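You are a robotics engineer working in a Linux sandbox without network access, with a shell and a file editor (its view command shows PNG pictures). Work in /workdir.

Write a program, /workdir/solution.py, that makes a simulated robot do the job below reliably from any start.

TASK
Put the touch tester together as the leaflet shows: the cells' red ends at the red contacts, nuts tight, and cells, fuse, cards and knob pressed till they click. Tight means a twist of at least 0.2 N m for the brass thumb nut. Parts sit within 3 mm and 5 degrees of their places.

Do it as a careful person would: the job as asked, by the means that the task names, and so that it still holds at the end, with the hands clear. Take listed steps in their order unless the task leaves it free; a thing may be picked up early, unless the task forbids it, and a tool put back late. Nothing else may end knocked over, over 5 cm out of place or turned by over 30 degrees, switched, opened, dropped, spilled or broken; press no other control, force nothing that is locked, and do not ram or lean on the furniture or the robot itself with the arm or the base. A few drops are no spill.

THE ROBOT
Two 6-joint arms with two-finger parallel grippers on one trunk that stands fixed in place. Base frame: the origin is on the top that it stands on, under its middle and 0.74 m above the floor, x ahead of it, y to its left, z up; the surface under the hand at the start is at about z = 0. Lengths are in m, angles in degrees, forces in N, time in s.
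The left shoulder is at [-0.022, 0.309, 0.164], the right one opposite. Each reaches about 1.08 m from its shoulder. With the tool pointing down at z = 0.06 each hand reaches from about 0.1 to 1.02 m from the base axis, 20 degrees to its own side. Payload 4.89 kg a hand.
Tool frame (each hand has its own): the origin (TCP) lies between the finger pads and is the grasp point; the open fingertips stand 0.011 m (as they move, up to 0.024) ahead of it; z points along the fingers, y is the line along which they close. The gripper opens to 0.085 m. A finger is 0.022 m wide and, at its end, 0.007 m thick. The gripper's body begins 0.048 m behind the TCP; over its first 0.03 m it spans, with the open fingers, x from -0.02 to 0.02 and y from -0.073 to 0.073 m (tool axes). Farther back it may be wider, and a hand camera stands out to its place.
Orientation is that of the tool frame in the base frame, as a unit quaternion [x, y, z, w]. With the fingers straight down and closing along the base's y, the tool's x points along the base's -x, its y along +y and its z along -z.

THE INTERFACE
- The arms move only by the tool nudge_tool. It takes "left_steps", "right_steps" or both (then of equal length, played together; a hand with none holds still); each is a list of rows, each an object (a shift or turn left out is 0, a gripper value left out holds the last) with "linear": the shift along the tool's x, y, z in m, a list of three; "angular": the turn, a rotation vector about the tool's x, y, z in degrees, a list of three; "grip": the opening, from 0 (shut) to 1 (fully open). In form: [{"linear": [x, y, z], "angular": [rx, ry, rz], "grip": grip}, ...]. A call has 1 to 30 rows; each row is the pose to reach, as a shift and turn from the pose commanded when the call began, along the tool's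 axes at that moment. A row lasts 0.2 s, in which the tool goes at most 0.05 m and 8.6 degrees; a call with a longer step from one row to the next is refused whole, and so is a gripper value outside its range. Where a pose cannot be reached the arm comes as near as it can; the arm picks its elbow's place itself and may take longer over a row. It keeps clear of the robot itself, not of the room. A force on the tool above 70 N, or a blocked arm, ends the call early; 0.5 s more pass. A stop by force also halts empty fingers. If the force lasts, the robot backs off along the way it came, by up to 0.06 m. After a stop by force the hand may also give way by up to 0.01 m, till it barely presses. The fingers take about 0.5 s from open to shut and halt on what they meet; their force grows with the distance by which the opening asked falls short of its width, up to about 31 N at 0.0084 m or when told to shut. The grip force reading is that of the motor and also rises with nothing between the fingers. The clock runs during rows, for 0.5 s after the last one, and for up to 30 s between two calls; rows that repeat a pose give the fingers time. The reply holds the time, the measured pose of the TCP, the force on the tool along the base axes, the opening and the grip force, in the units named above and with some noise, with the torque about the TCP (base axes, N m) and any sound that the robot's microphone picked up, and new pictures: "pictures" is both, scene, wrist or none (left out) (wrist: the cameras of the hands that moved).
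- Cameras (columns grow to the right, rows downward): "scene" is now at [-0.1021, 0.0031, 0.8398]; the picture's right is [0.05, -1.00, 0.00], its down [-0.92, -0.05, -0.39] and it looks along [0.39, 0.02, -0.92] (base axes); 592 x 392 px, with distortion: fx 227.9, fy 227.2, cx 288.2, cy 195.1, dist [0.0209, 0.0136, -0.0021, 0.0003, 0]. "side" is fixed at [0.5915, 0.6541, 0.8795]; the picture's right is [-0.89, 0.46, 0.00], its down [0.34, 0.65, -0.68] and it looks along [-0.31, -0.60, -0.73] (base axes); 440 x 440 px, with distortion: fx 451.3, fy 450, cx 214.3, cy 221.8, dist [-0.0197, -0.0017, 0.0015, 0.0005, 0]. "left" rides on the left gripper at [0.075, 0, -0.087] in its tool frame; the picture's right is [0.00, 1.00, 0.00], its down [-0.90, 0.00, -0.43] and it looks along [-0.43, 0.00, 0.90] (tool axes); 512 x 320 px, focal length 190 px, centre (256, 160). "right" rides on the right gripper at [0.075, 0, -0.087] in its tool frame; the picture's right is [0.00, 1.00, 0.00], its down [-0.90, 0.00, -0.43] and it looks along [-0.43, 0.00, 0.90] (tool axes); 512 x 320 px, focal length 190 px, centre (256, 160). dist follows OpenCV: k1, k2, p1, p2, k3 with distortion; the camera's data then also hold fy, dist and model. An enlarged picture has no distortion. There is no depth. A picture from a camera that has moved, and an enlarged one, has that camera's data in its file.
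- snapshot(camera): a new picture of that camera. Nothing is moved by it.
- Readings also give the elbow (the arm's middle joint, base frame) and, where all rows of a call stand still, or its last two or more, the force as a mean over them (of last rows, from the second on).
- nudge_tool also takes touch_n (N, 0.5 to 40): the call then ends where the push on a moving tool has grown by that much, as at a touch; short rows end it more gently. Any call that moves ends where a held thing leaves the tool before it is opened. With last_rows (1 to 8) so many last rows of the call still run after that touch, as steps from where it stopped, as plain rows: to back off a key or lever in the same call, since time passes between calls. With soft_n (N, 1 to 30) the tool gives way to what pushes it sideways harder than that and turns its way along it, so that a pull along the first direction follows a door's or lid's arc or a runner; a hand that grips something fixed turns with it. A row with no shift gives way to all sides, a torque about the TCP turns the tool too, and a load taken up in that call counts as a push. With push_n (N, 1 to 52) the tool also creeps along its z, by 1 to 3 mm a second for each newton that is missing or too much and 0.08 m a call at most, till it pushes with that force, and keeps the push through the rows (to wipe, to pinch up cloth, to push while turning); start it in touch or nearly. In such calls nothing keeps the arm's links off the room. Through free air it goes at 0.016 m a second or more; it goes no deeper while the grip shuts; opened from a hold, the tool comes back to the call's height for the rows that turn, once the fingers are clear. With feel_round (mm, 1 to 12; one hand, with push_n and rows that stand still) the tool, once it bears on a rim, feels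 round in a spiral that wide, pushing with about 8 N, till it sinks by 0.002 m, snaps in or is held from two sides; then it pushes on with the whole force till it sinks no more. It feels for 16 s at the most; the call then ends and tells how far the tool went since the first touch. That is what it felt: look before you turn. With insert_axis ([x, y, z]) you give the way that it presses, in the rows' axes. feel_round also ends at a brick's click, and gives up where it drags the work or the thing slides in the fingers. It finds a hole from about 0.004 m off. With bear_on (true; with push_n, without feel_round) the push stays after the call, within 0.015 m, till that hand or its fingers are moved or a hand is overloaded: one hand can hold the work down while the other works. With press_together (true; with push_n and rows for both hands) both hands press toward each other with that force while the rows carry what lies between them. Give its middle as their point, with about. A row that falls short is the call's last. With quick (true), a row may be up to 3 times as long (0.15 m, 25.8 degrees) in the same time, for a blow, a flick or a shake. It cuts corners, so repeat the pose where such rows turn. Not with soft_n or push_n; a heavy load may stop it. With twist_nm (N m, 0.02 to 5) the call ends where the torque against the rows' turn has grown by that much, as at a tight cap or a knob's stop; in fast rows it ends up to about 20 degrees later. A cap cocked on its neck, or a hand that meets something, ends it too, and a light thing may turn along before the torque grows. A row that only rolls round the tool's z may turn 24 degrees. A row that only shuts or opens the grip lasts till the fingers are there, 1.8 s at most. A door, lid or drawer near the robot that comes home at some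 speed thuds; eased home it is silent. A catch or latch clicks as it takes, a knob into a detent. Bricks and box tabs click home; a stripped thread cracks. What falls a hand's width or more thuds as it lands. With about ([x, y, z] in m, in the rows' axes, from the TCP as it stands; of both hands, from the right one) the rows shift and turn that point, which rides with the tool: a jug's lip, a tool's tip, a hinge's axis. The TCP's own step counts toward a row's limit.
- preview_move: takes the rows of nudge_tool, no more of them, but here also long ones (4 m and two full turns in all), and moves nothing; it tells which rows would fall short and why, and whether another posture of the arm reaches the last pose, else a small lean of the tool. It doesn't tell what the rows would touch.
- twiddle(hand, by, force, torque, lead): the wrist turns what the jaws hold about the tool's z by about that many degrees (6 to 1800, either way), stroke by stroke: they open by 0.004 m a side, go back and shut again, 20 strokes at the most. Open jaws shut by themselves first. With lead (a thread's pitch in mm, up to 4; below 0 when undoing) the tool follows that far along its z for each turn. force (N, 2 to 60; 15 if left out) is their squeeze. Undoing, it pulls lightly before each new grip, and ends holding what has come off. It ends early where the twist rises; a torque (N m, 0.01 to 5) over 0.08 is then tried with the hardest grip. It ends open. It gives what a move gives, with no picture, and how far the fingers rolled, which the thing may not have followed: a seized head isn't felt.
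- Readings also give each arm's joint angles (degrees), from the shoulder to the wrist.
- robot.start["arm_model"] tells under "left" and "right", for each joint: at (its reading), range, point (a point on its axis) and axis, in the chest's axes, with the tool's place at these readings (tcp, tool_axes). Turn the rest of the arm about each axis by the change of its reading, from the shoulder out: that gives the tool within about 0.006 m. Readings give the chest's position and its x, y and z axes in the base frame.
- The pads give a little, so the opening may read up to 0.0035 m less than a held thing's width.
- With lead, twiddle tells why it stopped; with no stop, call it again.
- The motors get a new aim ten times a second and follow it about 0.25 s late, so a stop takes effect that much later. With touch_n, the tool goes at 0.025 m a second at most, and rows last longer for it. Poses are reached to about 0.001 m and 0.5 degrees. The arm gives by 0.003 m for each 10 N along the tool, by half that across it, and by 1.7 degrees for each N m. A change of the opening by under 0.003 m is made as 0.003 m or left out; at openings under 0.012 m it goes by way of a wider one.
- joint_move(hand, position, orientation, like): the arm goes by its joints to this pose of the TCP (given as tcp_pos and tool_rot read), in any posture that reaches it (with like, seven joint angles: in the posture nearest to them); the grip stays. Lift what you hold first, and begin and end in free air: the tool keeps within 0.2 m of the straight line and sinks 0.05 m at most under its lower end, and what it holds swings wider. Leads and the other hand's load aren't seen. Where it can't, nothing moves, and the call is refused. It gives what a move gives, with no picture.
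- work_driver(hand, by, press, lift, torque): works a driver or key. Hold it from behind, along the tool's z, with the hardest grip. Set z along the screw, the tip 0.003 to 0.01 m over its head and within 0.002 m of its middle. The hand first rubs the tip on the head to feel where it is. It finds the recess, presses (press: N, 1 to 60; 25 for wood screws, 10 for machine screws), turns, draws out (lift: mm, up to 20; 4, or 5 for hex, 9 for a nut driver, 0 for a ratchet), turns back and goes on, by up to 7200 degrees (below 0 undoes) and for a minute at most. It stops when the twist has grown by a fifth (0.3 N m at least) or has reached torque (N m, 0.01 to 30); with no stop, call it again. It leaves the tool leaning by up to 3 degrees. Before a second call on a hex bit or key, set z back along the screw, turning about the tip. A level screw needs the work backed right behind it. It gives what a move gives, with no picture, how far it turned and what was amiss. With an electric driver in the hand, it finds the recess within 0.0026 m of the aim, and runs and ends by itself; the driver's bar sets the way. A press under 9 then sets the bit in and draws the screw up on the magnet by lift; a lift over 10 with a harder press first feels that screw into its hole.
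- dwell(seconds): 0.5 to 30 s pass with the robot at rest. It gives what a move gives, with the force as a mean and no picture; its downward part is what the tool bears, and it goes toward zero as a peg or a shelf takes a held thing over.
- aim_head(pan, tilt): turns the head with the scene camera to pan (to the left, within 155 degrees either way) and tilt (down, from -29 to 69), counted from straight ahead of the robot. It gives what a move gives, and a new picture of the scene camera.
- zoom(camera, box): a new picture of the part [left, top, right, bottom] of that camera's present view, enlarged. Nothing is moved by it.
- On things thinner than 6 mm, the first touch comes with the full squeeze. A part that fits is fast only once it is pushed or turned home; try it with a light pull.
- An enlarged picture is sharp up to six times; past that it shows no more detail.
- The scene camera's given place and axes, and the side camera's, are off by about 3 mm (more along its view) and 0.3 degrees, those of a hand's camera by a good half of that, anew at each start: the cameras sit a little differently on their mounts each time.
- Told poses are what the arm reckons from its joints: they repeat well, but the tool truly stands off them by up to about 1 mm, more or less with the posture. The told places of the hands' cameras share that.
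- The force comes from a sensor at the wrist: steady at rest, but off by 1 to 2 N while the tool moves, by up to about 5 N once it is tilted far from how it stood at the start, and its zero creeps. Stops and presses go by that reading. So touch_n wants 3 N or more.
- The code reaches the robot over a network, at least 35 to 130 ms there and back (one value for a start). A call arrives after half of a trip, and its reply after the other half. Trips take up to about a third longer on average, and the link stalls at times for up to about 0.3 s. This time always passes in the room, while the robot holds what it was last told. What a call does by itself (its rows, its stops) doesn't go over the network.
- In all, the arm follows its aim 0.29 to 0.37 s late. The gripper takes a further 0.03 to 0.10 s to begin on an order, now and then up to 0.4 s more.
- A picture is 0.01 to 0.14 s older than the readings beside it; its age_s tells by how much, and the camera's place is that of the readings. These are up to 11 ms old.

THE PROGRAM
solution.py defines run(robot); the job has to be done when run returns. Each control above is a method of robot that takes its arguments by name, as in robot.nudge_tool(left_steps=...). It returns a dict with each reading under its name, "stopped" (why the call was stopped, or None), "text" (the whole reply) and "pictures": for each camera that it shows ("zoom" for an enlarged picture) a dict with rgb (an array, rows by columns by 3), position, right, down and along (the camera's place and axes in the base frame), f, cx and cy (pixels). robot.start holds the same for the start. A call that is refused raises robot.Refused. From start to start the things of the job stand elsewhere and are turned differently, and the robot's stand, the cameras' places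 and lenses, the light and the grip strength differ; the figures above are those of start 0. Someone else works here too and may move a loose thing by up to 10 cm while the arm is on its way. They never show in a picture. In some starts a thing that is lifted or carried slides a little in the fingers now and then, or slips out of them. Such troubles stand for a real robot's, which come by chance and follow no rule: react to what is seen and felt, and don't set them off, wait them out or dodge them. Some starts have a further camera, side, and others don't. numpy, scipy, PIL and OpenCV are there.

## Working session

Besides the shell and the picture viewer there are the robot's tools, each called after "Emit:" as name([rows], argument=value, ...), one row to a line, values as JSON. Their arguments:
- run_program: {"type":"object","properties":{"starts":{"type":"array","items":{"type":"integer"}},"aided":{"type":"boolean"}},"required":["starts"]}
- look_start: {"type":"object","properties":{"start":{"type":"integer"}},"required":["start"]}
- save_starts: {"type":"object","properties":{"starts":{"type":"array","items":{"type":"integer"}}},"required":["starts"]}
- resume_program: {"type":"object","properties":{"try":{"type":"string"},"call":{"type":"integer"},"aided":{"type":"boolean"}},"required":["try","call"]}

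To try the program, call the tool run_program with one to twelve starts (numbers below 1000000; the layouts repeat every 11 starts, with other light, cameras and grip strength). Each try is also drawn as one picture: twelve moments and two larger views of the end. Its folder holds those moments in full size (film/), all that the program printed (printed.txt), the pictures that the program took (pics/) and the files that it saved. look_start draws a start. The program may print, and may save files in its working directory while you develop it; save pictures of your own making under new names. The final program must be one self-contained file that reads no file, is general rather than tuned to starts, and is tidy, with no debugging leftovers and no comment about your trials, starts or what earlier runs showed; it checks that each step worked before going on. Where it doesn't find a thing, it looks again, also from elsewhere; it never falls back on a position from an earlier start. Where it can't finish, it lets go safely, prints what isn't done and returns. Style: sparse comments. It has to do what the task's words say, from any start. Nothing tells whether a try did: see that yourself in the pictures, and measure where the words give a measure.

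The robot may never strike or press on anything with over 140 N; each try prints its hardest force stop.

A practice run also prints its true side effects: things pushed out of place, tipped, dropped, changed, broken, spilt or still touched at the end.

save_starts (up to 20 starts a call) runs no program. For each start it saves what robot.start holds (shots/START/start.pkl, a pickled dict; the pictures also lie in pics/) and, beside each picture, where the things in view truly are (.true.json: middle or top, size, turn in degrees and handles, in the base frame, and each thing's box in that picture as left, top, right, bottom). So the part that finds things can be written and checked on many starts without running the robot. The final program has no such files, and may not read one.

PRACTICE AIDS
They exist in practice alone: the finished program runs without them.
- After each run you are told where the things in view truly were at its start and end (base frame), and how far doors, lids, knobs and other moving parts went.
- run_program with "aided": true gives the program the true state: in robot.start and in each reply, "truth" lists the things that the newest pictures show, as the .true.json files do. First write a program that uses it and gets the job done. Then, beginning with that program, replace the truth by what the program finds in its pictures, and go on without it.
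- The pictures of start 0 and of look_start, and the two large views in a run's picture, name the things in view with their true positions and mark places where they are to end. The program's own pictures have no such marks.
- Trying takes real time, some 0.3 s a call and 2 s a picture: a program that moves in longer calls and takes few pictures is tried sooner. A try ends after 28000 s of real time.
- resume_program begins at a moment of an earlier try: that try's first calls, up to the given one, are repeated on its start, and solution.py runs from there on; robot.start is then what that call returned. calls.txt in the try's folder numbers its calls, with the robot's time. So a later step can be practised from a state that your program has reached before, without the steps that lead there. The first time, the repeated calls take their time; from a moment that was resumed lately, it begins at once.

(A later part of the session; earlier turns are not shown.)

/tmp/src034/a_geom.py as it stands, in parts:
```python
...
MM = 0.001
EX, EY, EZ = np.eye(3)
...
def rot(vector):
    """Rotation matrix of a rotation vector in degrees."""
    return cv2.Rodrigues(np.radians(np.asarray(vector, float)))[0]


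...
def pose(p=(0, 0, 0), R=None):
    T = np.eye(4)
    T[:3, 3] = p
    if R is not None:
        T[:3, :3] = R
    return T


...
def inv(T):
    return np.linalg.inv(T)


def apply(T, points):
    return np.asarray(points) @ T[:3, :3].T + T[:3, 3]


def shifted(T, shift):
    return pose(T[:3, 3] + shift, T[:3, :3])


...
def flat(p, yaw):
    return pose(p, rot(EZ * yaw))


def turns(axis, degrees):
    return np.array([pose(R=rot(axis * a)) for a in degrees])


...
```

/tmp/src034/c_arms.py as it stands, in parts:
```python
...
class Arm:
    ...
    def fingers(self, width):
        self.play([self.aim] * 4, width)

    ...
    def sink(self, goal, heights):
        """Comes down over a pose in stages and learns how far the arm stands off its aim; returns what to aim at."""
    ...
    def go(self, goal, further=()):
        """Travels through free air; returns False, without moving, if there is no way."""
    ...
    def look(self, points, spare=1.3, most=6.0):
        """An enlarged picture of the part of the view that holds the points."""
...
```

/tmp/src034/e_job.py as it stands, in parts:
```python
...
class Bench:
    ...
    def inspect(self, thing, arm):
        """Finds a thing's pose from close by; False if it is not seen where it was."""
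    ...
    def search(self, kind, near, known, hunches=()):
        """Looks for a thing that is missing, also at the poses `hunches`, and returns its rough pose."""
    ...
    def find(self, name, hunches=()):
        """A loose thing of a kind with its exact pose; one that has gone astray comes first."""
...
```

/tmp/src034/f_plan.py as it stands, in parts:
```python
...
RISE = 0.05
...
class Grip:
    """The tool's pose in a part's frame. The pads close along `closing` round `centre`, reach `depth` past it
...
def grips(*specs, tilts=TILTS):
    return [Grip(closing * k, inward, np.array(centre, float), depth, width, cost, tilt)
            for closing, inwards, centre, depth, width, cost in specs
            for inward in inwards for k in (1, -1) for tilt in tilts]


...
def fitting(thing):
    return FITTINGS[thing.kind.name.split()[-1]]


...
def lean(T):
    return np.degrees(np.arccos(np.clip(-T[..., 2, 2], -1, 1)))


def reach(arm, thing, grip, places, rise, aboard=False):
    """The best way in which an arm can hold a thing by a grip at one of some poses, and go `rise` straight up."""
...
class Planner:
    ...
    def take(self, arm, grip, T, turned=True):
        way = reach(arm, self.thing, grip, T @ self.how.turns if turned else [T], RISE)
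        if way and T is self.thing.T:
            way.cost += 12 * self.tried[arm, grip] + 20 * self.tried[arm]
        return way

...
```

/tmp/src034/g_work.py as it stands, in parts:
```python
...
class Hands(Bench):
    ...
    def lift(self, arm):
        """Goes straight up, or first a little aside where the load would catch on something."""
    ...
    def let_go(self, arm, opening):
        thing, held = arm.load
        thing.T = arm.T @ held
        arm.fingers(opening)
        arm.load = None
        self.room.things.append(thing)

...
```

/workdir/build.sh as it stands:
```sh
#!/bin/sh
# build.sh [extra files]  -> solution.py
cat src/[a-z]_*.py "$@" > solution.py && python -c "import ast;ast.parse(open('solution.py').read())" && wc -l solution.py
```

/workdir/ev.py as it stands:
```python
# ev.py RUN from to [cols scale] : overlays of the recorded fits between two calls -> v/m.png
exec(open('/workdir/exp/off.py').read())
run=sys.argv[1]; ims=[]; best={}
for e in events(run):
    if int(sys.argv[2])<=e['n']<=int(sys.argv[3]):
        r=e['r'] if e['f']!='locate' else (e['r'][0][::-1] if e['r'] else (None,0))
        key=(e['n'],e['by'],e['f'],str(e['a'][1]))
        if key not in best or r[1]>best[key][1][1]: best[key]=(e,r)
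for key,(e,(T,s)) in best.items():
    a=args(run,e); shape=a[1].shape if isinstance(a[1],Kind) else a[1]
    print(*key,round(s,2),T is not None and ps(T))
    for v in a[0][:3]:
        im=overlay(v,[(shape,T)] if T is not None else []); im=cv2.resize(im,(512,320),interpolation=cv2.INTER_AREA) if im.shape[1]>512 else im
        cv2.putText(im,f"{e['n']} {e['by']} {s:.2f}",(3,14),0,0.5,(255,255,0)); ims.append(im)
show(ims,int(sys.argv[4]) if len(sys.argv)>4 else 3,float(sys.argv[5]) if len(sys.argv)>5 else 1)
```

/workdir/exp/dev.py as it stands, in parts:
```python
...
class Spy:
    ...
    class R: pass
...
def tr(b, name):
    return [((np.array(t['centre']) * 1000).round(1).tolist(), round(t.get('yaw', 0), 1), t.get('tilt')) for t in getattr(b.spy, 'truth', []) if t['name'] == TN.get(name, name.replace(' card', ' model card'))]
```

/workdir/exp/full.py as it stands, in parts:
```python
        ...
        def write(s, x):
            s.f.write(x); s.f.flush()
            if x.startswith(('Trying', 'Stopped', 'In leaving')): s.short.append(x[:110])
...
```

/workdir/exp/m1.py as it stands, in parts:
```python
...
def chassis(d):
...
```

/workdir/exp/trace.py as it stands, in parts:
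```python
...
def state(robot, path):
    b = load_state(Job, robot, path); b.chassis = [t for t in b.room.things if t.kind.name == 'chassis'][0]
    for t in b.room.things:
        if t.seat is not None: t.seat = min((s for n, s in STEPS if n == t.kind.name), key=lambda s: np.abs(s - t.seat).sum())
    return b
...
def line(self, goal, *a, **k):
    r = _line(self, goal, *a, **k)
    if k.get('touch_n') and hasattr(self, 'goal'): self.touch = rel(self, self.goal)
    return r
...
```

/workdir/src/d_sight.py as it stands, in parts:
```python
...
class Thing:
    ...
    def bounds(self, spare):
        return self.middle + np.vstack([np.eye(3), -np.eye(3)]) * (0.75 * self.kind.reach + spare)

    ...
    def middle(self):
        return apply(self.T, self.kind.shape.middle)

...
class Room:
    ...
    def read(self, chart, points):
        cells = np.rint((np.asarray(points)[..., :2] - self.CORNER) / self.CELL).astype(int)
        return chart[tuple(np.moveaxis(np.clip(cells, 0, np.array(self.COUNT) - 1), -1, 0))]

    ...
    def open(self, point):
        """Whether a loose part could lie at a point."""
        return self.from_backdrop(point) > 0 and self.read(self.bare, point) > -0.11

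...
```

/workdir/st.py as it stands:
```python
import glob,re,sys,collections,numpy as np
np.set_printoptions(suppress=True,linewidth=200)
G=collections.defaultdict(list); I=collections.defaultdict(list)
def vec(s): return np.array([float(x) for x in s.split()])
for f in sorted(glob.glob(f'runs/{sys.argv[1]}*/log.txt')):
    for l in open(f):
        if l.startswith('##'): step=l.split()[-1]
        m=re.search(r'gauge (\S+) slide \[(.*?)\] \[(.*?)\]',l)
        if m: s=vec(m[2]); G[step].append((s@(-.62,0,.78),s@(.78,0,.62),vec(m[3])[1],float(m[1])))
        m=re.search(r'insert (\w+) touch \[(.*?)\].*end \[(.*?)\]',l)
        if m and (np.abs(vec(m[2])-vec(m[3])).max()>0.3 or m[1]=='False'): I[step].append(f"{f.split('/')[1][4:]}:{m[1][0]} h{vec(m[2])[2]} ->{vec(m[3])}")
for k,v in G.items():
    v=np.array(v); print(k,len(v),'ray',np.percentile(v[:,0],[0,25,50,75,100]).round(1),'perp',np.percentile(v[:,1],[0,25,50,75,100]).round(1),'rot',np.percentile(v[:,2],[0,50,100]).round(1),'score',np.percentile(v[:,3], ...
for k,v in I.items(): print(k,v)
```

```bash
cd /workdir && python ev.py 034_start64 666 720 3 0.9 | tail -3; sed -n '/\[685\]/,/\[720\]/p' runs/034_start64/log.txt | head -5 | cut -c1-200; sed -n '686,704p' runs/034_start64/calls.txt | tr '\n' ';'
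```

```text
681 gauge refine {'kind': 'red card'} 0.83 [220.3 111.2  52.8] [ 2.6  3.3 81. ]
691 register fit {'shape': 'COVER'} 0.93 [257.1 156.3  36.1] [-0.   0.  80.8]
712 register fit {'shape': 'COVER'} 0.93 [257.2 156.2  36.1] [-0.   0.  80.8]
 [685] insert True touch [-0.3 -0.2  4.8] F [-1.1  0.3  1.2] end [-0.3 -0.2  4.8] F [-1.1  0.3  1.2] 
Trying again: the red card has not clicked home.
   (touch ['[0.1 0.5 5.7] F [-2.2  0.9  5. ]', '[0.  1.5 8.2] F [-2.2  3.7 -1.6]'] w [0.0, 25.6] )
Trying again: the red card has not clicked home.
   (touch ['[ 0.7 -1.1  5.8] F [-1.2  0.4  4.5]', '[0.  1.5 8.2] F [-2.2  3.7 -1.6]'] w [0.0, 25.6] )
686 1282.1 s nudge_tool;687 1283.8 s nudge_tool;688 1285.7 s nudge_tool;689 1285.8 s preview_move;690 1287.9 s nudge_tool;691 1288.0 s zoom;692 1289.4 s nudge_tool;693 1290.7 s nudge_tool;694 1295.0 s nudge_tool;695 1297.5 s nudge_tool;696 1298.6 s nudge_tool;697 1301.1 s nudge_tool;698 1303.6 s nudge_tool;699 1306.7 s nudge_tool;700 1307.8 s nudge_tool;701 1308.7 s nudge_tool;702 1311.0 s nudge_tool;703 1314.2 s nudge_tool;704 1315.3 s nudge_tool;
```

View /workdir/v/m.png

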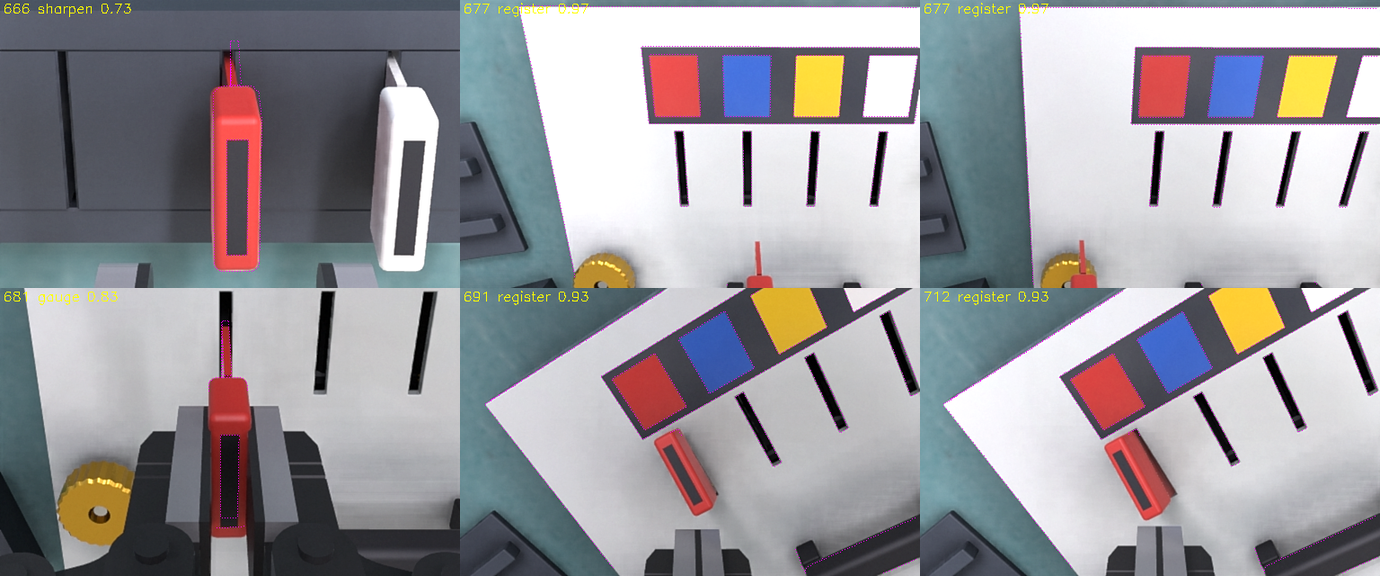

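```bash
cd /workdir && python ev.py 034_start59 576 617 4 0.7 | tail -12; python - <<'EOF'
import glob,re,collections,numpy as np
I=collections.defaultdict(list)
for f in sorted(glob.glob('runs/03[0124]*/log.txt')):
    for l in open(f):
        if l.startswith('##'): step=l.split()[-1]
        m=re.search(r'insert (\w+) touch \[(.*?)\].*end \[(.*?)\] F \[(.*?)\](.*)',l)
        if m: I[step].append((float(m[3].split()[2]),'snap' in m[5]))
for k,v in I.items():
    print(k,len(v),'snap',sum(s for _,s in v),'no snap:',sorted(collections.Counter(round(z) for z,s in v if not s).items()),'snap:',sorted(collections.Counter(round(z) for z,s in v if s).items()))
EOF
sed -n '/^class Shape/,/^class View/p' src/a_geom.py
```

```text
576 search locate {'kind': 'nut'} 0.86 [454.9  35.   14. ] [179.3  -8.2   1.4]
576 sighting refine {'kind': 'nut'} 0.16 [398.3 -42.8  43.7] [-1.000e+00 -1.000e-01  1.744e+02]
582 sighting refine {'kind': 'nut'} 0.43 [452.5  35.   -2.9] [ -4.3   3.  -50.9]
582 inspect locate {'kind': 'nut'} 0.47 [453.9  35.7  -2.8] [ 0.4  0.2 -6.2]
589 sharpen refine {'kind': 'nut'} 0.59 [453.4  35.   -2.8] [ 0.4  0.1 -5.2]
600 register fit {'shape': 'COVER'} 0.9 [305.5 -56.2  36. ] [  0.   -0.  177.7]
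600 aim_at fit {'shape': 'PIN_ENDS["nut"]'} 0.53 [394.6 -40.7  39. ] [  0.   -0.  177.7]
604 gauge refine {'kind': 'nut'} 0.7 [394.6 -41.   67.8] [-0.5 -0.1 27.1]
617 register fit {'shape': 'COVER'} 0.87 [305.2 -56.7  36.8] [ -0.   -0.  177.7]
617 observe refine {'kind': 'nut'} 0.7 [394.4 -40.9  35.7] [ -0.6  -0.2 177.4]
board 40 snap 0 no snap: [(0, 27), (1, 8), (2, 3), (4, 1), (52, 1)] snap: []
cell 77 snap 28 no snap: [(2, 6), (3, 12), (4, 21), (5, 8), (6, 2)] snap: [(-1, 10), (0, 17), (1, 1)]
fuse 35 snap 6 no snap: [(2, 2), (3, 2), (4, 6), (5, 7), (6, 11), (7, 1)] snap: [(2, 3), (3, 3)]
cover 44 snap 0 no snap: [(-1, 1), (0, 30), (1, 5), (2, 1), (8, 2), (9, 1), (32, 1), (34, 3)] snap: []
nut 66 snap 0 no snap: [(-3, 1), (5, 4), (6, 49), (7, 11), (8, 1)] snap: []
card 118 snap 110 no snap: [(2, 1), (3, 2), (4, 2), (5, 1), (6, 1), (54, 1)] snap: [(-1, 7), (0, 81), (1, 13), (2, 5), (3, 2), (5, 2)]
knob 25 snap 9 no snap: [(0, 4), (1, 8), (2, 1), (7, 1), (8, 1), (9, 1)] snap: [(-2, 4), (-1, 3), (0, 2)]
class Shape:
    """Convex solids and flat marks, as edges to match and as planes that hide."""

    def __init__(self, solids=(), marks=(), smooth=(), hiding=()):
        points, edges, self.planes, self.corners = [], [], [], []
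        count = 0
        for kind, group in (("sharp", solids), ("smooth", smooth), ("hiding", hiding)):
            for solid in group:
                solid = np.asarray(solid, float) * MM
                hull = ConvexHull(solid)
                faces = hull.equations
                self.planes.append(np.unique(faces.round(7), axis=0))
                self.corners.append(solid)
                for i, (simplex, others) in enumerate(zip(hull.simplices, hull.neighbors)):
                    for k, j in enumerate(others):
                        cosine = faces[i, :3] @ faces[j, :3]
                        if kind != "hiding" and i < j and cosine < 0.9999:
                            ends = np.delete(simplex, k) + count
                            edges.append((*ends, *faces[i, :3], *faces[j, :3], kind == "sharp" and cosine < 0.8))
                points.append(solid)
                count += len(solid)
        for mark in marks:
            mark = np.asarray(mark, float) * MM
            normal = unit(np.cross(mark, np.roll(mark, -1, axis=0)).sum(0))
            for k in range(len(mark)):
                edges.append((count + k, count + (k + 1) % len(mark), *normal, *normal, True))
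            points.append(mark)
            count += len(mark)
        edges = np.array(edges, float).reshape(-1, 9)
        self.points = np.vstack(points)
        self.ends = edges[:, :2].astype(int)
        self.normals = edges[:, 2:8].reshape(-1, 2, 3)
        self.sharp = edges[:, 8] > 0
        self.middle = (self.points.min(0) + self.points.max(0)) / 2

    def hides(self, eye, points, grow=0.0):
        """Which points are hidden from the eye; both in the shape's own frame."""
        hidden = np.zeros(len(points), bool)
        rays = points - eye
        length = np.linalg.norm(rays, axis=1)
        rays = rays / length[:, None]
        for planes, corners in zip(self.planes, self.corners):
            centre = corners.mean(0) - eye
            reach = np.linalg.norm(corners - corners.mean(0), axis=1).max() + 2 * abs(grow)
            near = np.flatnonzero(centre @ centre - (rays @ centre) ** 2 < reach ** 2)
            if not len(near):
                continue
            rate = rays[near] @ planes[:, :3].T
            rate[np.abs(rate) < 1e-9] = 1e-9
            t = (grow - planes[:, :3] @ eye - planes[:, 3]) / rate
            enter = np.where(rate < 0, t, 0).max(1)
            leave = np.minimum(np.where(rate > 0, t, 9).min(1), length[near])
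            hidden[near] |= leave > enter
        return hidden

    def distance(self, points):
        """Lower bound of the distance of points (own frame) from the solids."""
        return np.min([(points @ p[:, :3].T + p[:, 3]).max(1) for p in self.planes], axis=0)


# ---------------------------------------------------------------- pictures and edge matching

def sight_gaps(eye, points, capsules):
    """How near the lines from the eye to the points come to capsules (rows: two ends and a radius)."""
    ray, run, off = (points - eye)[:, None], capsules[:, 3:6] - capsules[:, :3], eye - capsules[:, :3]
    rr, cc, rc = (ray * ray).sum(-1), (run * run).sum(-1) + 1e-9, (ray * run).sum(-1)
    ro, co = (ray * off).sum(-1), (run * off).sum(-1)
    s = np.clip((rc * co - ro * cc) / np.maximum(rr * cc - rc * rc, 1e-15), 0, 1)
    t = np.clip((rc * s + co) / cc, 0, 1)
    s = np.clip((rc * t - ro) / rr, 0, 1)
    return (np.linalg.norm(off + ray * s[..., None] - run * t[..., None], axis=-1) - capsules[:, 6]).min(1, initial=1.0)


class View:
```

View /workdir/v/m.png

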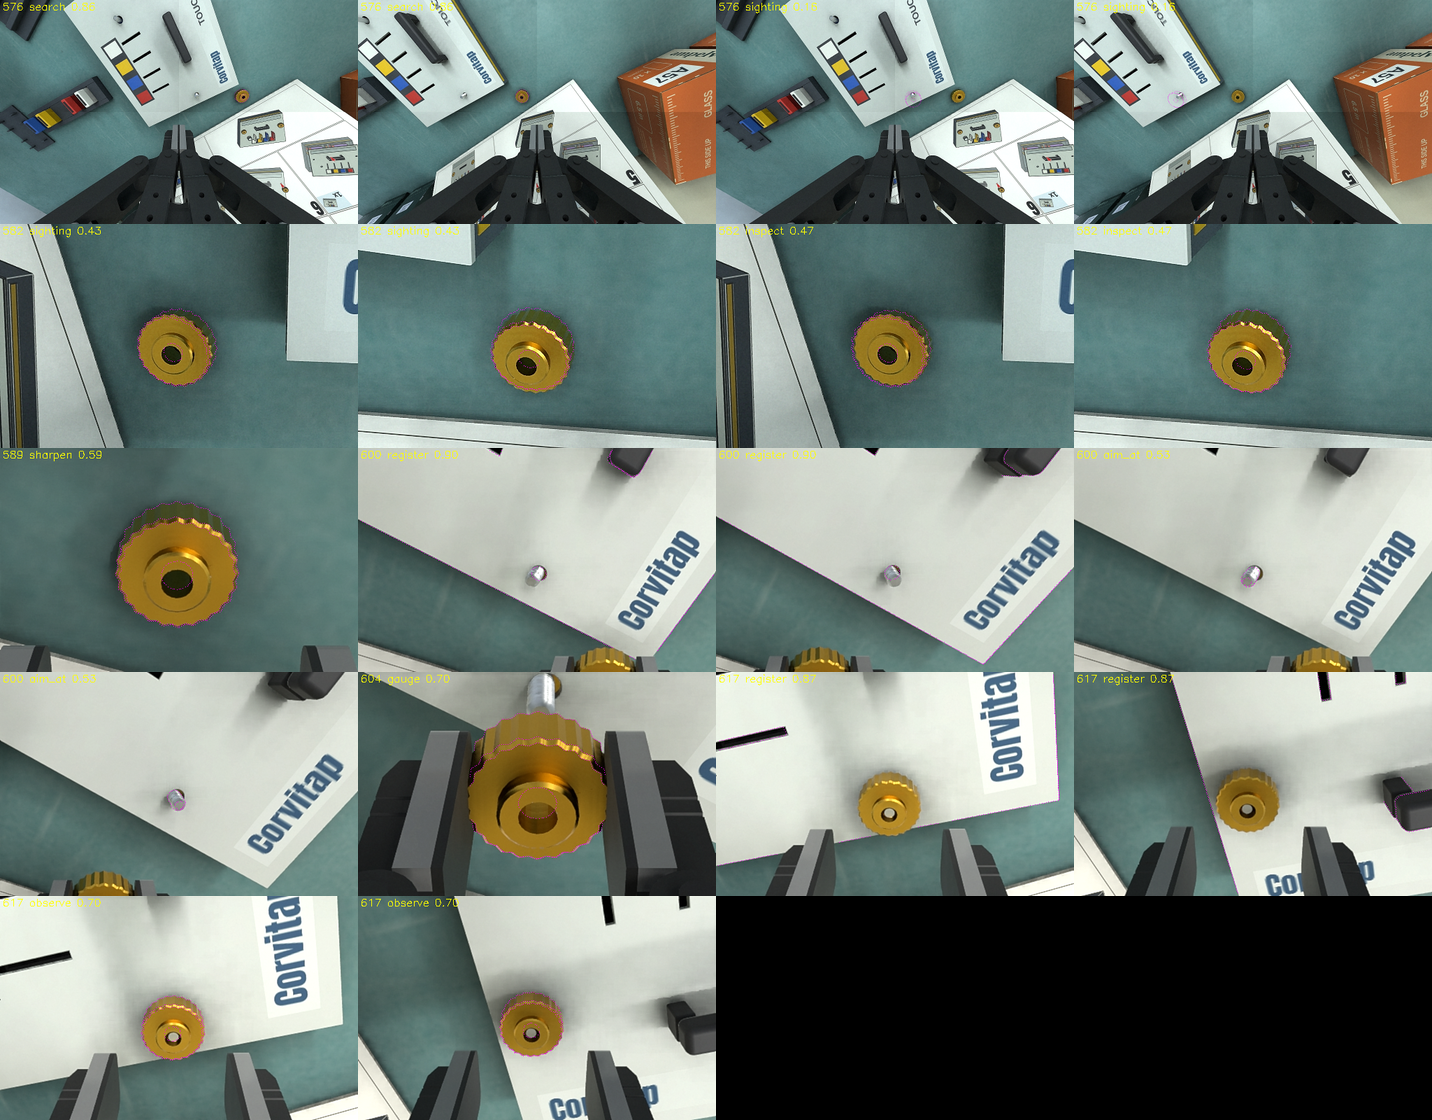

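```bash
cd /workdir && python st.py '03[0124]' | head -7 | cut -c1-220; python - <<'EOF'
import glob,re,collections,numpy as np
for f in sorted(glob.glob('runs/03[0124]*/log.txt')):
    L=open(f).read().split('\n')
    for i,l in enumerate(L):
        if l.startswith('##'): step=l.split()[-1]
        m=re.search(r'gauge (\S+) slide \[(.*?)\] \[(.*?)\] err \[(.*?)\]',l)
        if m and step=='card':
            s,r,e=[np.array(m[k].split(),float) for k in (2,3,4)]
            if abs(r[1])>2 or np.abs(e).max()>1.7 or np.abs(s).max()>2:
                nx=next((x for x in L[i+1:i+5] if 'insert' in x or 'passed' in x or 'laid' in x),'')
                print(f.split('/')[1],l[:90],'|',re.sub(r'F \[.*?\]','',nx)[7:90])
EOF
sed -n '/^def fit/,/^def zzz/p' src/a_geom.py
```

```text
board 44 ray [-2.4 -0.3  0.2  0.4  2.6] perp [-1.6 -0.3  0.2  0.5  1.4] rot [-4.9 -0.   2.3] score [0.5  0.64]
cell 88 ray [-0.5  0.1  0.5  0.9  3. ] perp [-1.6 -0.2  0.2  0.6  1.5] rot [-3. -0.  2.] score [0.64 0.77]
fuse 82 ray [-1.6 -0.5 -0.1  0.4  2.1] perp [-1.8 -0.2  0.1  0.6  1.9] rot [-11.   -0.6   2.1] score [0.47 0.63]
cover 48 ray [-0.8 -0.   0.3  1.3  7.1] perp [-1.1 -0.3  0.3  1.9  5.9] rot [-4.1 -0.1  4.8] score [0.64 0.88]
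nut 76 ray [-3.6 -0.3  0.   0.3  2.8] perp [-1.6 -0.3  0.1  0.4  3.2] rot [-3.5  0.6  4. ] score [0.36 0.76]
card 142 ray [-2.2 -0.2  0.3  0.9  6.9] perp [-4.2 -0.3  0.1  0.6  3.5] rot [-27.4  -0.3  16.9] score [0.15 0.71]
knob 31 ray [-2.2 -0.   0.4  0.7  4.1] perp [-1.6 -0.5 -0.1  0.2  0.6] rot [-5.  -0.1  3.5] score [0.61 0.76]
030_start4  [521] gauge 0.76 slide [0.1 0.  3.2] [-0.3 -0.7  0. ] err [-0.4  0.4  0.5] | insert True touch [ 1.  -0.2 -0.5]  end [ 1.  -0.2 -0.5]  heard: snap
030_start4  [560] gauge 0.73 slide [-1.3 -0.   5.2] [ 0.   0.5 -0. ] err [-0.5  0.3 -0.1] | insert True touch [ 0.4  0.2 -1. ]  end [ 0.4  0.2 -1. ]  heard: snap
031_start10  [733] gauge 0.75 slide [0.3 0.1 2.3] [ 0.  -0.5  0. ] err [-0.7  0.   1. ] | insert True touch [ 0.4 -0.   0.3]  end [ 0.4 -0.   0.3]  heard: snap
031_start24  [510] gauge 0.64 slide [-0.1  0.  -0.2] [ 0.1  3.3 -0. ] err [-0.8 -0.  -0.1] | insert False touch [-0.2 -0.  17.8]  end [-1.2 -1.7 54.5]  
031_start28  [525] gauge 0.68 slide [-0.1  0.   3.2] [-0.  -0.4  0. ] err [0.7 0.3 0.5] | insert True touch [ 0.   0.1 -0.4]  end [ 0.   0.1 -0.4]  heard: snap
031_start5  [693] gauge 0.57 slide [-0. -0.  4.] [ 0.  -0.4 -0.1] err [ 0.3 -0.2  0.8] | insert True touch [ 0.4 -0.2  0.5]  end [ 0.4 -0.2  0.5]  heard: snap
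032_start44  [1024] gauge 0.18 slide [-0.1 -0.1  1.8] [-0.1 -1.4  0.1] err [  5.   -8.4 -13.1] |  passed w8.1
032_start44  [1045] gauge 0.28 slide [-4.3  0.1 -1.4] [ 0.1  0.8 -0.1] err [ -0.1  -3.2 -14.8] |  insert True touch [-0.  -0.   4.4]  end [-0.  -0.   4.4]  
032_start45  [952] gauge 0.71 slide [-1.1  0.1  0.5] [ -0.1 -25.6   0.4] err [  9.4  17.2 -20.5] | laid down at [331. 212.]
032_start45  [969] gauge 0.29 slide [-1.5  0.1  0.1] [ -0.1 -27.4   0.3] err [-24.2 -13.9  -5. ] | laid down at [331. 212.]
032_start45  [996] gauge 0.40 slide [ 0.1 -0.1  2.8] [ -0.  -11.8   0.2] err [  7.9  14.1 -21. ] |  laid down at [301. 180.]
032_start45  [1014] gauge 0.23 slide [ 0.1 -0.2  3.2] [ -0.1 -11.7   0.3] err [-22.2  12.6  -3.7] |  laid down at [301. 180.]
032_start46  [940] gauge 0.41 slide [-1.5  0.1  2.8] [ -0.2 -21.8   0.5] err [ 13.6 -23.9   2. ] | laid down at [116. 100.]
032_start49  [964] gauge 0.75 slide [-0.3 -0.   4.3] [-0.2 -0.4 -0. ] err [0.3 0.1 0.5] | insert True touch [0.2 0.  0.6]  end [0.2 0.  0.6]  heard: snap
032_start50  [827] gauge 0.46 slide [-1.5 -0.2  7.6] [ 0.6 -0.6 -0.2] err [-1.3 -1.2  2.4] | 
032_start51  [1166] gauge 0.15 slide [-1.6 -0.2  0.9] [-0.2  5.1  0.3] err [-0.2 -0.6  0.3] |  laid down at [333. -55.]
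032_start51  [1342] gauge 0.45 slide [-0.2  0.  -2. ] [  0.1 -20.5  -0.4] err [ 2.3 -3.4  0.4] |  laid down at [330. -92.]
032_start51  [1359] gauge 0.33 slide [-0.1 -0.1 -2.9] [ -0.  -26.    0.1] err [-0.7  1.1  4.1] |  laid down at [330. -92.]
032_start54  [989] gauge 0.36 slide [-4.5 -0.   2.2] [-0.1 16.9  0. ] err [ -0.    1.2 -16.6] | insert True touch [0.5 0.3 4.3]  end [0.5 0.3 4.3]  
032_start54  [1057] gauge 0.60 slide [ 0.8 -0.   4.5] [ 0.  -0.2 -0. ] err [-0.4 -0.8  0.5] |  insert True touch [0.1 0.1 0.5]  end [0.1 0.1 0.5]  heard: snap
034_start56  [650] gauge 0.77 slide [ 0.7 -0.   4.2] [ 0.1 -0.9 -0. ] err [-0.5 -0.8  1.2] | insert True touch [ 0.2 -0.4  1.2]  end [ 0.2 -0.4  1.2]  heard: snap
034_start64  [681] gauge 0.70 slide [-0.8  0.   2.9] [ 0.7  3.9 -0.1] err [ 0.   0.3 -2.8] | insert True touch [-0.3 -0.2  4.8]  end [-0.3 -0.2  4.8]  
034_start65  [723] gauge 0.73 slide [0.8 0.  2.3] [-0.1 -0.4  0. ] err [-0.1  0.2  1.1] | insert True touch [-0.7  0.   0.8]  end [-0.7  0.   0.8]  heard: snap
def fit(views, shape, T, slack=UPRIGHT, width=6.0, axes=None):
    """Refines a pose on the pictures' edges. `slack` is how far (mm, degrees) it may plausibly move
    along and about `axes` (default: the base axes). Returns the pose and the share of edges that match."""
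    axes = np.eye(3) if axes is None else axes
    shapes = shape if isinstance(shape, list) else [shape] * len(views)
    slack = np.maximum(np.array(slack, float), 1e-3)
    moved = np.zeros(6)
    widths = [max(width * 0.7 ** k, 1.0) for k in range(int(math.log(max(width, 1)) / 0.357) + 4)]
    score = 0.0
    for w in widths:
        pivot = apply(T, shapes[0].middle)
        rows, offsets, strengths = [], [], []
        for view, shape in zip(views, shapes):
            _, _, points, normals = edge_samples(view, shape, T, 3.0 + 0.5 * w)
            if len(points) < 5:
                continue
            world = apply(T, points)
            pixels = view.project(world)
            offset, strength = edge_offsets(view, pixels, normals, w)
            motions = [np.broadcast_to(e * MM, world.shape) for e in axes.T]
            motions += [np.cross(e, world - pivot) * math.radians(1) for e in axes.T]
            rows.append(np.column_stack([((view.project(world + 0.01 * m) - pixels) * normals).sum(1) * 100
                                         for m in motions]))
            offsets.append(offset)
            strengths.append(strength)
        if not rows:
            return T, 0.0
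        J, offset, strength = np.vstack(rows), np.concatenate(offsets), np.concatenate(strengths)
        step = np.zeros(6)
        for scale in (2.0, 1.2, 0.8, 0.6):
            weight = strength / (1 + ((offset - J @ step) / (scale * w)) ** 2) ** 2 / (4.0 * w ** 2)
            step = np.linalg.solve(J.T @ (J * weight[:, None]) + np.diag(slack ** -2.0),
                                   J.T @ (weight * offset) - moved * slack ** -2.0)
        moved += step
        turn = rot(axes @ step[3:])
        T = pose(pivot + turn @ (T[:3, 3] - pivot) + axes @ step[:3] * MM, turn @ T[:3, :3])
        score = float(np.mean(strength * (np.abs(offset - J @ step) < 1.2)))
    return T, score
```

```bash
cd /workdir && grep "== s" runs/034_start57/log.txt | tr '\n' ' '; cat > exp/e41.py <<'EOF'

def run(robot):
    b = state(robot, '/workdir/runs/034_start57/s3.st'); spy = b.spy; C = b.chassis.T
    t = b.find('fuse'); how = fitting(t); arm = b.arms[1]
    def truth():
        arm.look(t.bounds(0.03)); c, yaw, tilt = tr(b, 'fuse')[0]
        return '%s yaw %.0f tilt %s' % ((apply(inv(C), np.array(c) * MM) * 1000).round(), yaw, tilt)
    def drag(shift, turn, force, tilt=0):
        b.inspect(t, arm); before = truth(); top = apply(t.T, np.array([0, 0, 13.7]) * MM) + EZ * 2.3 * MM
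        g = grips((EY, [-EZ], (0, 0, 2), 0, 0, 0), tilts=(tilt,))[0]
        way = reach(arm, t, g, pose(top) @ turns(EZ, range(0, 360, 15)), 0.04, True)
        if not way: print('no way'); return
        goal = shifted(way.T, -EZ * 2 * MM); arm.fingers(0); arm.go(shifted(goal, EZ * 0.04), [goal])
        aim = arm.sink(goal, (0.02, 0.012)); arm.line(shifted(aim, -EZ * 0.004), 0.001, hold=1, touch_n=3); h = arm.T[2, 3] - goal[2, 3]
        start = shifted(pose(arm.T[:3, 3], arm.aim[:3, :3]), -EZ * force * 0.3 * MM); arm.line(start, hold=1); f0 = arm.force.copy()
        end = shifted(pose(top, rot(EZ * turn)) @ pose(-top) @ start, C[:3, :3] @ np.array([*shift, 0]) * MM)
        arm.line(end, 0.003, hold=1); f1 = arm.force.copy()
        arm.line(shifted(arm.aim, EZ * 0.05), 0.008)
        t.T = shifted(pose(top, rot(EZ * turn)) @ pose(-top) @ t.T, C[:3, :3] @ np.array([*shift, 0]) * MM)
        print('DRAG', shift, turn, force, tilt, 'h %.1f' % (h * 1000), f0.round(1), f1.round(1), before, '->', truth())
    drag((12, 0), 0, 4); drag((-12, 0), 30, 8)
    b.inspect(t, arm)
    g = next(g for g in how.grips if g.width == 19 and reach(arm, t, g, [t.T], RISE) and lean(t.T @ g.T) < 3)
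    b.take(arm, t, g, reach(arm, t, g, [t.T], RISE))
    best = None
    for yaw in (90, 270):
        P = C @ flat(np.array([0, -17, 8]) * MM, yaw); T = P @ shifted(how.lying, -apply(how.lying, t.kind.shape.middle) * (1, 1, 0))
        best = best or reach(arm, t, g, T @ how.turns, RISE)
    arm.go(shifted(best.T, EZ * RISE), [best.T]); aim = arm.sink(best.T, (0.03, 0.02)); arm.line(shifted(aim, EZ * 0.001), 0.003, hold=1, touch_n=4); b.let_go(arm, 26); b.lift(arm)
    drag((15, 0), 0, 3); drag((-15, 0), 0, 6); drag((0, 0), 35, 6); drag((10, 0), -35, 6, 20)
    for depth, play in ((0.0, 7), (0.7, 7), (0.7, 3), (1.5, 3)):
        b.inspect(t, arm); before = truth(); T = t.T.copy(); z = apply(T, t.kind.shape.middle)[2]
        k = np.argmax(np.abs(T[2, :3])); R = rot(np.degrees(np.cross(T[:3, k] * np.sign(T[2, k]), EZ))) @ T[:3, :3]
        t.T = pose(t.middle * (1, 1, 0) + EZ * 0.0103 - R @ t.kind.shape.middle, R)
        g, way = min(((g, w) for g in how.grips if g.width == 19.85 and lean(t.T @ g.T) < 3 and (w := reach(arm, t, g, [t.T], RISE))), key=lambda p: p[1].cost, default=(None, None))
        if not g: print('no blade grip'); break
        arm.fingers(19.85 + 2 * play); arm.go(shifted(way.T, EZ * RISE), [way.T]); goal = shifted(way.T, -EZ * depth * MM)
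        aim = arm.sink(goal, (0.042, 0.034)); arm.line(aim, 0.004, hold=1, touch_n=6); arm.fingers(0); w, f = arm.width, arm.force.copy()
        arm.line(shifted(aim, EZ * 0.015), 0.005, hold=1); w2, up = arm.width, truth()
        arm.line(shifted(aim, EZ * 0.002), 0.005, hold=1, touch_n=4); arm.fingers(27); arm.line(shifted(aim, EZ * 0.05), 0.008)
        print('BLADE', depth, play, 'z est %.1f' % (z * 1000), 'w', round(w, 1), round(w2, 1), f.round(1), before, '->', up)
EOF
./build.sh exp/dev.py exp/trace.py exp/e41.py
```

```text
== s1 136 == s2 179 == s3 222 == s4 288 == s5 394 == s6 472 == s7 547 == s8 591 == s9 635 == s10 677 == s11 719 == s12 765 2481 solution.py
```

Emit:
resume_program(try="034_start57", call=222, aided=true)

```text
start 57: the program ran to its end; ended at 409 s after 77 calls; force stops 0; side effects: none; picture: runs/035_start57/film.png
truly, at the start (base frame, m): touch tester chassis middle [0.308, 0.058, 0.026], turned -82.0 degrees; main board middle [0.083, -0.174, 0.026], turned -84.0 degrees; tester cover middle [0.309, 0.31, 0.014], turned -7.0 degrees; cell middle [0.16, -0.343, 0.009], turned 65.0 degrees; cell middle [0.254, -0.208, 0.009], turned 116.0 degrees; fuse middle [0.293, -0.132, 0.003], turned -85.0 degrees; brass thumb nut middle [0.355, 0.555, 0.007], turned 74.0 degrees; brass thumb nut middle [0.376, 0.473, 0.007], turned 126.0 degrees; round knob middle [0.199, 0.441, 0.008], turned -107.0 degrees; red model card middle [0.387, -0.147, 0.026], turned -82.0 degrees; blue model card middle [0.401, -0.242, 0.026], turned -82.0 degrees; yellow model card middle [0.396, -0.21, 0.026], turned -82.0 degrees; white model card middle [0.382, -0.116, 0.026], turned -82.0 degrees; sealed ampelvo carton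 middle [0.611, 0.36, 0.051], turned -92.0 degrees; sealed cragfil carton middle [0.621, -0.255, 0.052], turned -89.0 degrees; sealed cragfil carton middle [0.617, -0.385, 0.052], turned -93.0 degrees
truly, at the end (base frame, m): touch tester chassis middle [0.308, 0.058, 0.026], turned -82.0 degrees; main board middle [0.338, 0.063, 0.034], turned -82.0 degrees; tester cover middle [0.309, 0.31, 0.014], turned -7.0 degrees; cell middle [0.25, 0.102, 0.021], turned -82.0 degrees; cell middle [0.264, 0.0, 0.021], turned -82.0 degrees; fuse middle [0.29, 0.056, 0.011], turned -171.0 degrees; brass thumb nut middle [0.355, 0.555, 0.007], turned 74.0 degrees; brass thumb nut middle [0.376, 0.473, 0.007], turned 126.0 degrees; round knob middle [0.199, 0.441, 0.008], turned -107.0 degrees; red model card middle [0.387, -0.147, 0.026], turned -82.0 degrees; blue model card middle [0.401, -0.242, 0.026], turned -82.0 degrees; yellow model card middle [0.396, -0.21, 0.026], turned -82.0 degrees; white model card middle [0.382, -0.116, 0.026], turned -82.0 degrees; tester leaflet middle [0.559, 0.029, 0.133], turned -94.0 degrees; slotted card holder middle [0.392, -0.179, 0.009], turned -82.0 degrees; ribbed board rest middle [0.147, -0.169, 0.007], turned -109.0 degrees
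 [228] inspect fuse right True [ 293.8 -142.     2.3] [-73.4  66.5  73.4] err [-0.2 -0.2 -0.7]
 [234] inspect fuse right True [ 293.6 -142.1    2.3] [-73.6  66.4  73.6] err [-0.4 -0.2 -0.7]
no way
 [241] inspect fuse right True [ 293.6 -142.1    2.3] [-73.5  66.5  73.5] err [-0.4 -0.2 -0.7]
no way
 [248] inspect fuse right True [ 293.8 -142.     2.3] [-73.6  66.4  73.6] err [-0.2 -0.1 -0.7]
 [257] took right w19/18.9 lean 0 c2
 [270] inspect fuse right True [279.6  55.1  10.6] [-5.6 89.3  6.6] err [-0.5  0.5 -0.3]
no way
 [277] inspect fuse right True [279.3  54.9  12.7] [-7.6 89.3  4. ] err [-0.8  0.2  1.8]
no way
 [284] inspect fuse right True [279.5  55.   11.4] [-5.2 88.8  6.9] err [-0.6  0.4  0.6]
no way
 [291] inspect fuse right True [279.6  55.1  11.4] [-7.1 88.8  4.8] err [-0.6  0.4  0.5]
no way
 [298] inspect fuse right True [279.6  55.1  11.6] [-6.  90.2  6.4] err [-0.6  0.5  0.6]
no blade grip
```

```bash
cd /workdir && python - <<'EOF'
s=open('exp/e41.py').read()
s=s.replace("""b.inspect(t, arm); before = truth(); top =""","""b.inspect(t, arm); snap(); before = truth(); top =""")
s=s.replace("""        g = grips((EY, [-EZ], (0, 0, 2), 0, 0, 0), tilts=(tilt,))[0]
        way = reach(arm, t, g, pose(top) @ turns(EZ, range(0, 360, 15)), 0.04, True)
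""","""        R = t.T[:3, :3]; gs = [Grip(R.T @ rot(EZ * a) @ EY, -R[2], apply(inv(t.T), top + EZ * 2 * MM) / MM, 0, 0, 0, tilt) for a in range(0, 360, 15)]
        way = min(filter(None, (reach(arm, t, g, [t.T], 0.04, True) for g in gs)), key=lambda w: w.cost, default=None)
""")
s=s.replace("    def drag(","""    def snap():
        T = t.T; k = np.argmax(np.abs(T[2, :3])); R = rot(np.degrees(np.cross(T[:3, k] * np.sign(T[2, k]), EZ))) @ T[:3, :3]
        t.T = pose(t.middle * (1, 1, 0) + EZ * (0.0103 if t.middle[2] > 0.007 else 0.0023) - R @ t.kind.shape.middle, R)
    def drag(""")
s=s.replace("drag((0, 0), 35, 6); drag((10, 0), -35, 6, 20)","drag((0, 0), 45, 6); drag((10, 0), 45, 6, 20)")
open('exp/e41.py','w').write(s)
EOF
./build.sh exp/dev.py exp/trace.py exp/e41.py
```

```text
2484 solution.py
```

Emit:
resume_program(try="034_start57", call=222, aided=true)

```text
start 57: the program ran to its end; ended at 638 s after 206 calls; force stops 0; side effects: none; picture: runs/036_start57/film.png
truly, at the start (base frame, m): touch tester chassis middle [0.308, 0.058, 0.026], turned -82.0 degrees; main board middle [0.083, -0.174, 0.026], turned -84.0 degrees; tester cover middle [0.309, 0.31, 0.014], turned -7.0 degrees; cell middle [0.16, -0.343, 0.009], turned 65.0 degrees; cell middle [0.254, -0.208, 0.009], turned 116.0 degrees; fuse middle [0.293, -0.132, 0.003], turned -85.0 degrees; brass thumb nut middle [0.355, 0.555, 0.007], turned 74.0 degrees; brass thumb nut middle [0.376, 0.473, 0.007], turned 126.0 degrees; round knob middle [0.199, 0.441, 0.008], turned -107.0 degrees; red model card middle [0.387, -0.147, 0.026], turned -82.0 degrees; blue model card middle [0.401, -0.242, 0.026], turned -82.0 degrees; yellow model card middle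 [0.396, -0.21, 0.026], turned -82.0 degrees; white model card middle [0.382, -0.116, 0.026], turned -82.0 degrees; sealed ampelvo carton middle [0.611, 0.36, 0.051], turned -92.0 degrees; sealed cragfil carton middle [0.621, -0.255, 0.052], turned -89.0 degrees; sealed cragfil carton middle [0.617, -0.385, 0.052], turned -93.0 degrees
truly, at the end (base frame, m): touch tester chassis middle [0.309, 0.058, 0.026], turned -82.0 degrees; main board middle [0.338, 0.063, 0.034], turned -82.0 degrees; tester cover middle [0.309, 0.31, 0.014], turned -7.0 degrees; cell middle [0.25, 0.102, 0.021], turned -82.0 degrees; cell middle [0.264, -0.001, 0.021], turned -82.0 degrees; fuse middle [0.295, 0.052, 0.011], turned -171.0 degrees; brass thumb nut middle [0.355, 0.555, 0.007], turned 74.0 degrees; brass thumb nut middle [0.376, 0.473, 0.007], turned 126.0 degrees; round knob middle [0.199, 0.441, 0.008], turned -107.0 degrees; red model card middle [0.387, -0.147, 0.026], turned -82.0 degrees; blue model card middle [0.401, -0.242, 0.026], turned -82.0 degrees; yellow model card middle [0.396, -0.21, 0.026], turned -82.0 degrees; white model card middle [0.382, -0.116, 0.026], turned -82.0 degrees; tester leaflet middle [0.559, 0.029, 0.133], turned -94.0 degrees; slotted card holder middle [0.392, -0.179, 0.009], turned -82.0 degrees; ribbed board rest middle [0.147, -0.169, 0.007], turned -109.0 degrees
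 [228] inspect fuse right True [ 293.8 -142.     2.3] [-73.4  66.5  73.4] err [-0.1 -0.2 -0.7]
 [234] inspect fuse right True [ 293.6 -142.1    2.3] [-73.5  66.4  73.5] err [-0.4 -0.2 -0.7]
DRAG (12, 0) 0 4 0 h -0.1 [-0.1 -0.9  3.1] [-0.4  0.9  2.5] [187. -42.   3.] yaw -85 tilt 90 -> [198. -43.   3.] yaw -85 tilt 90
 [251] inspect fuse right True [ 295.2 -152.7    2.3] [-73.3  66.6  73.3] err [ 0.3  0.2 -0.7]
DRAG (-12, 0) 30 8 0 h 0.1 [-1.4 -1.1  6.3] [-0.1 -2.3  6. ] [198. -43.   3.] yaw -85 tilt 90 -> [185. -40.   3.] yaw -55 tilt 90
 [268] inspect fuse right True [ 300.5 -138.2    2.3] [-94.4  48.8  94.4] err [-0.2 -0.1 -0.7]
 [277] took right w19/18.9 lean 0 c3
 [290] inspect fuse right True [280.7  56.1  11.4] [-6.3 90.1  6.4] err [-0.5  0.5  0.3]
DRAG (15, 0) 0 3 0 h 0.3 [-0.1 -0.7  2.9] [-0.4  0.6  3.1] [ -1. -18.  11.] yaw -171 tilt 90 -> [  5. -17.  11.] yaw -171 tilt 90
 [307] inspect fuse right True [282.2  50.3  11.8] [-6.5 89.1  6.3] err [0.  0.7 0.9]
DRAG (-15, 0) 0 6 0 h 0.2 [-0.2 -0.5  5.3] [ 0.6 -2.3  5.1] [  5. -17.  11.] yaw -171 tilt 90 -> [ -7. -17.  11.] yaw -171 tilt 90
 [324] inspect fuse right True [281.3  62.1  11.7] [-6.2 89.1  6.1] err [0.2 0.4 0.9]
DRAG (0, 0) 45 6 0 h 0.2 [-0.9 -1.4  5.6] [-0.7 -1.6  6.2] [ -7. -17.  11.] yaw -171 tilt 90 -> [ -4. -15.  11.] yaw -163 tilt 90
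 [341] inspect fuse right True [286.   54.1  11.5] [-37.4  83.3  37.9] err [-0.4  0.5  0.7]
DRAG (10, 0) 45 6 20 h 1.4 [-0.6 -1.5  6.3] [1.9 1.6 5.2] [ -4. -15.  11.] yaw -163 tilt 90 -> [  5. -14.  11.] yaw -157 tilt 90
 [358] inspect fuse right True [293.9  42.5  11.3] [-66.4  70.7  65.7] err [-0.3  0.4  0.3]
BLADE 0.0 7 z est 11.3 w 20.1 20.1 [-0.4 -0.1  2.4] [  5. -14.  11.] yaw -157 tilt 90 -> [  5. -14.  25.] yaw -94 tilt 89
 [377] inspect fuse right True [294.   42.3  12. ] [-66.8  71.5  65.9] err [-0.3  0.2  0.9]
BLADE 0.7 7 z est 11.9 w 20.1 20.1 [-0.4 -0.2  1.1] [  5. -14.  11.] yaw -171 tilt 90 -> [  5. -14.  25.] yaw -90 tilt 90
 [396] inspect fuse right True [294.   42.4  11.4] [-66.8  72.2  66.2] err [-0.3  0.3  0.2]
BLADE 0.7 3 z est 11.2 w 20.1 20.1 [0.2 0.  1.6] [  5. -14.  11.] yaw -171 tilt 90 -> [  5. -15.  25.] yaw 56 tilt 90
 [415] inspect fuse right True [293.9  42.9  12.4] [-66.6  71.4  65.8] err [-0.4 -0.2  1.3]
BLADE 1.5 3 z est 12.3 w 20.1 20.1 [-0.5 -1.6  4.8] [  4. -14.  11.] yaw -171 tilt 90 -> [  5. -14.  24.] yaw -119 tilt 90
```

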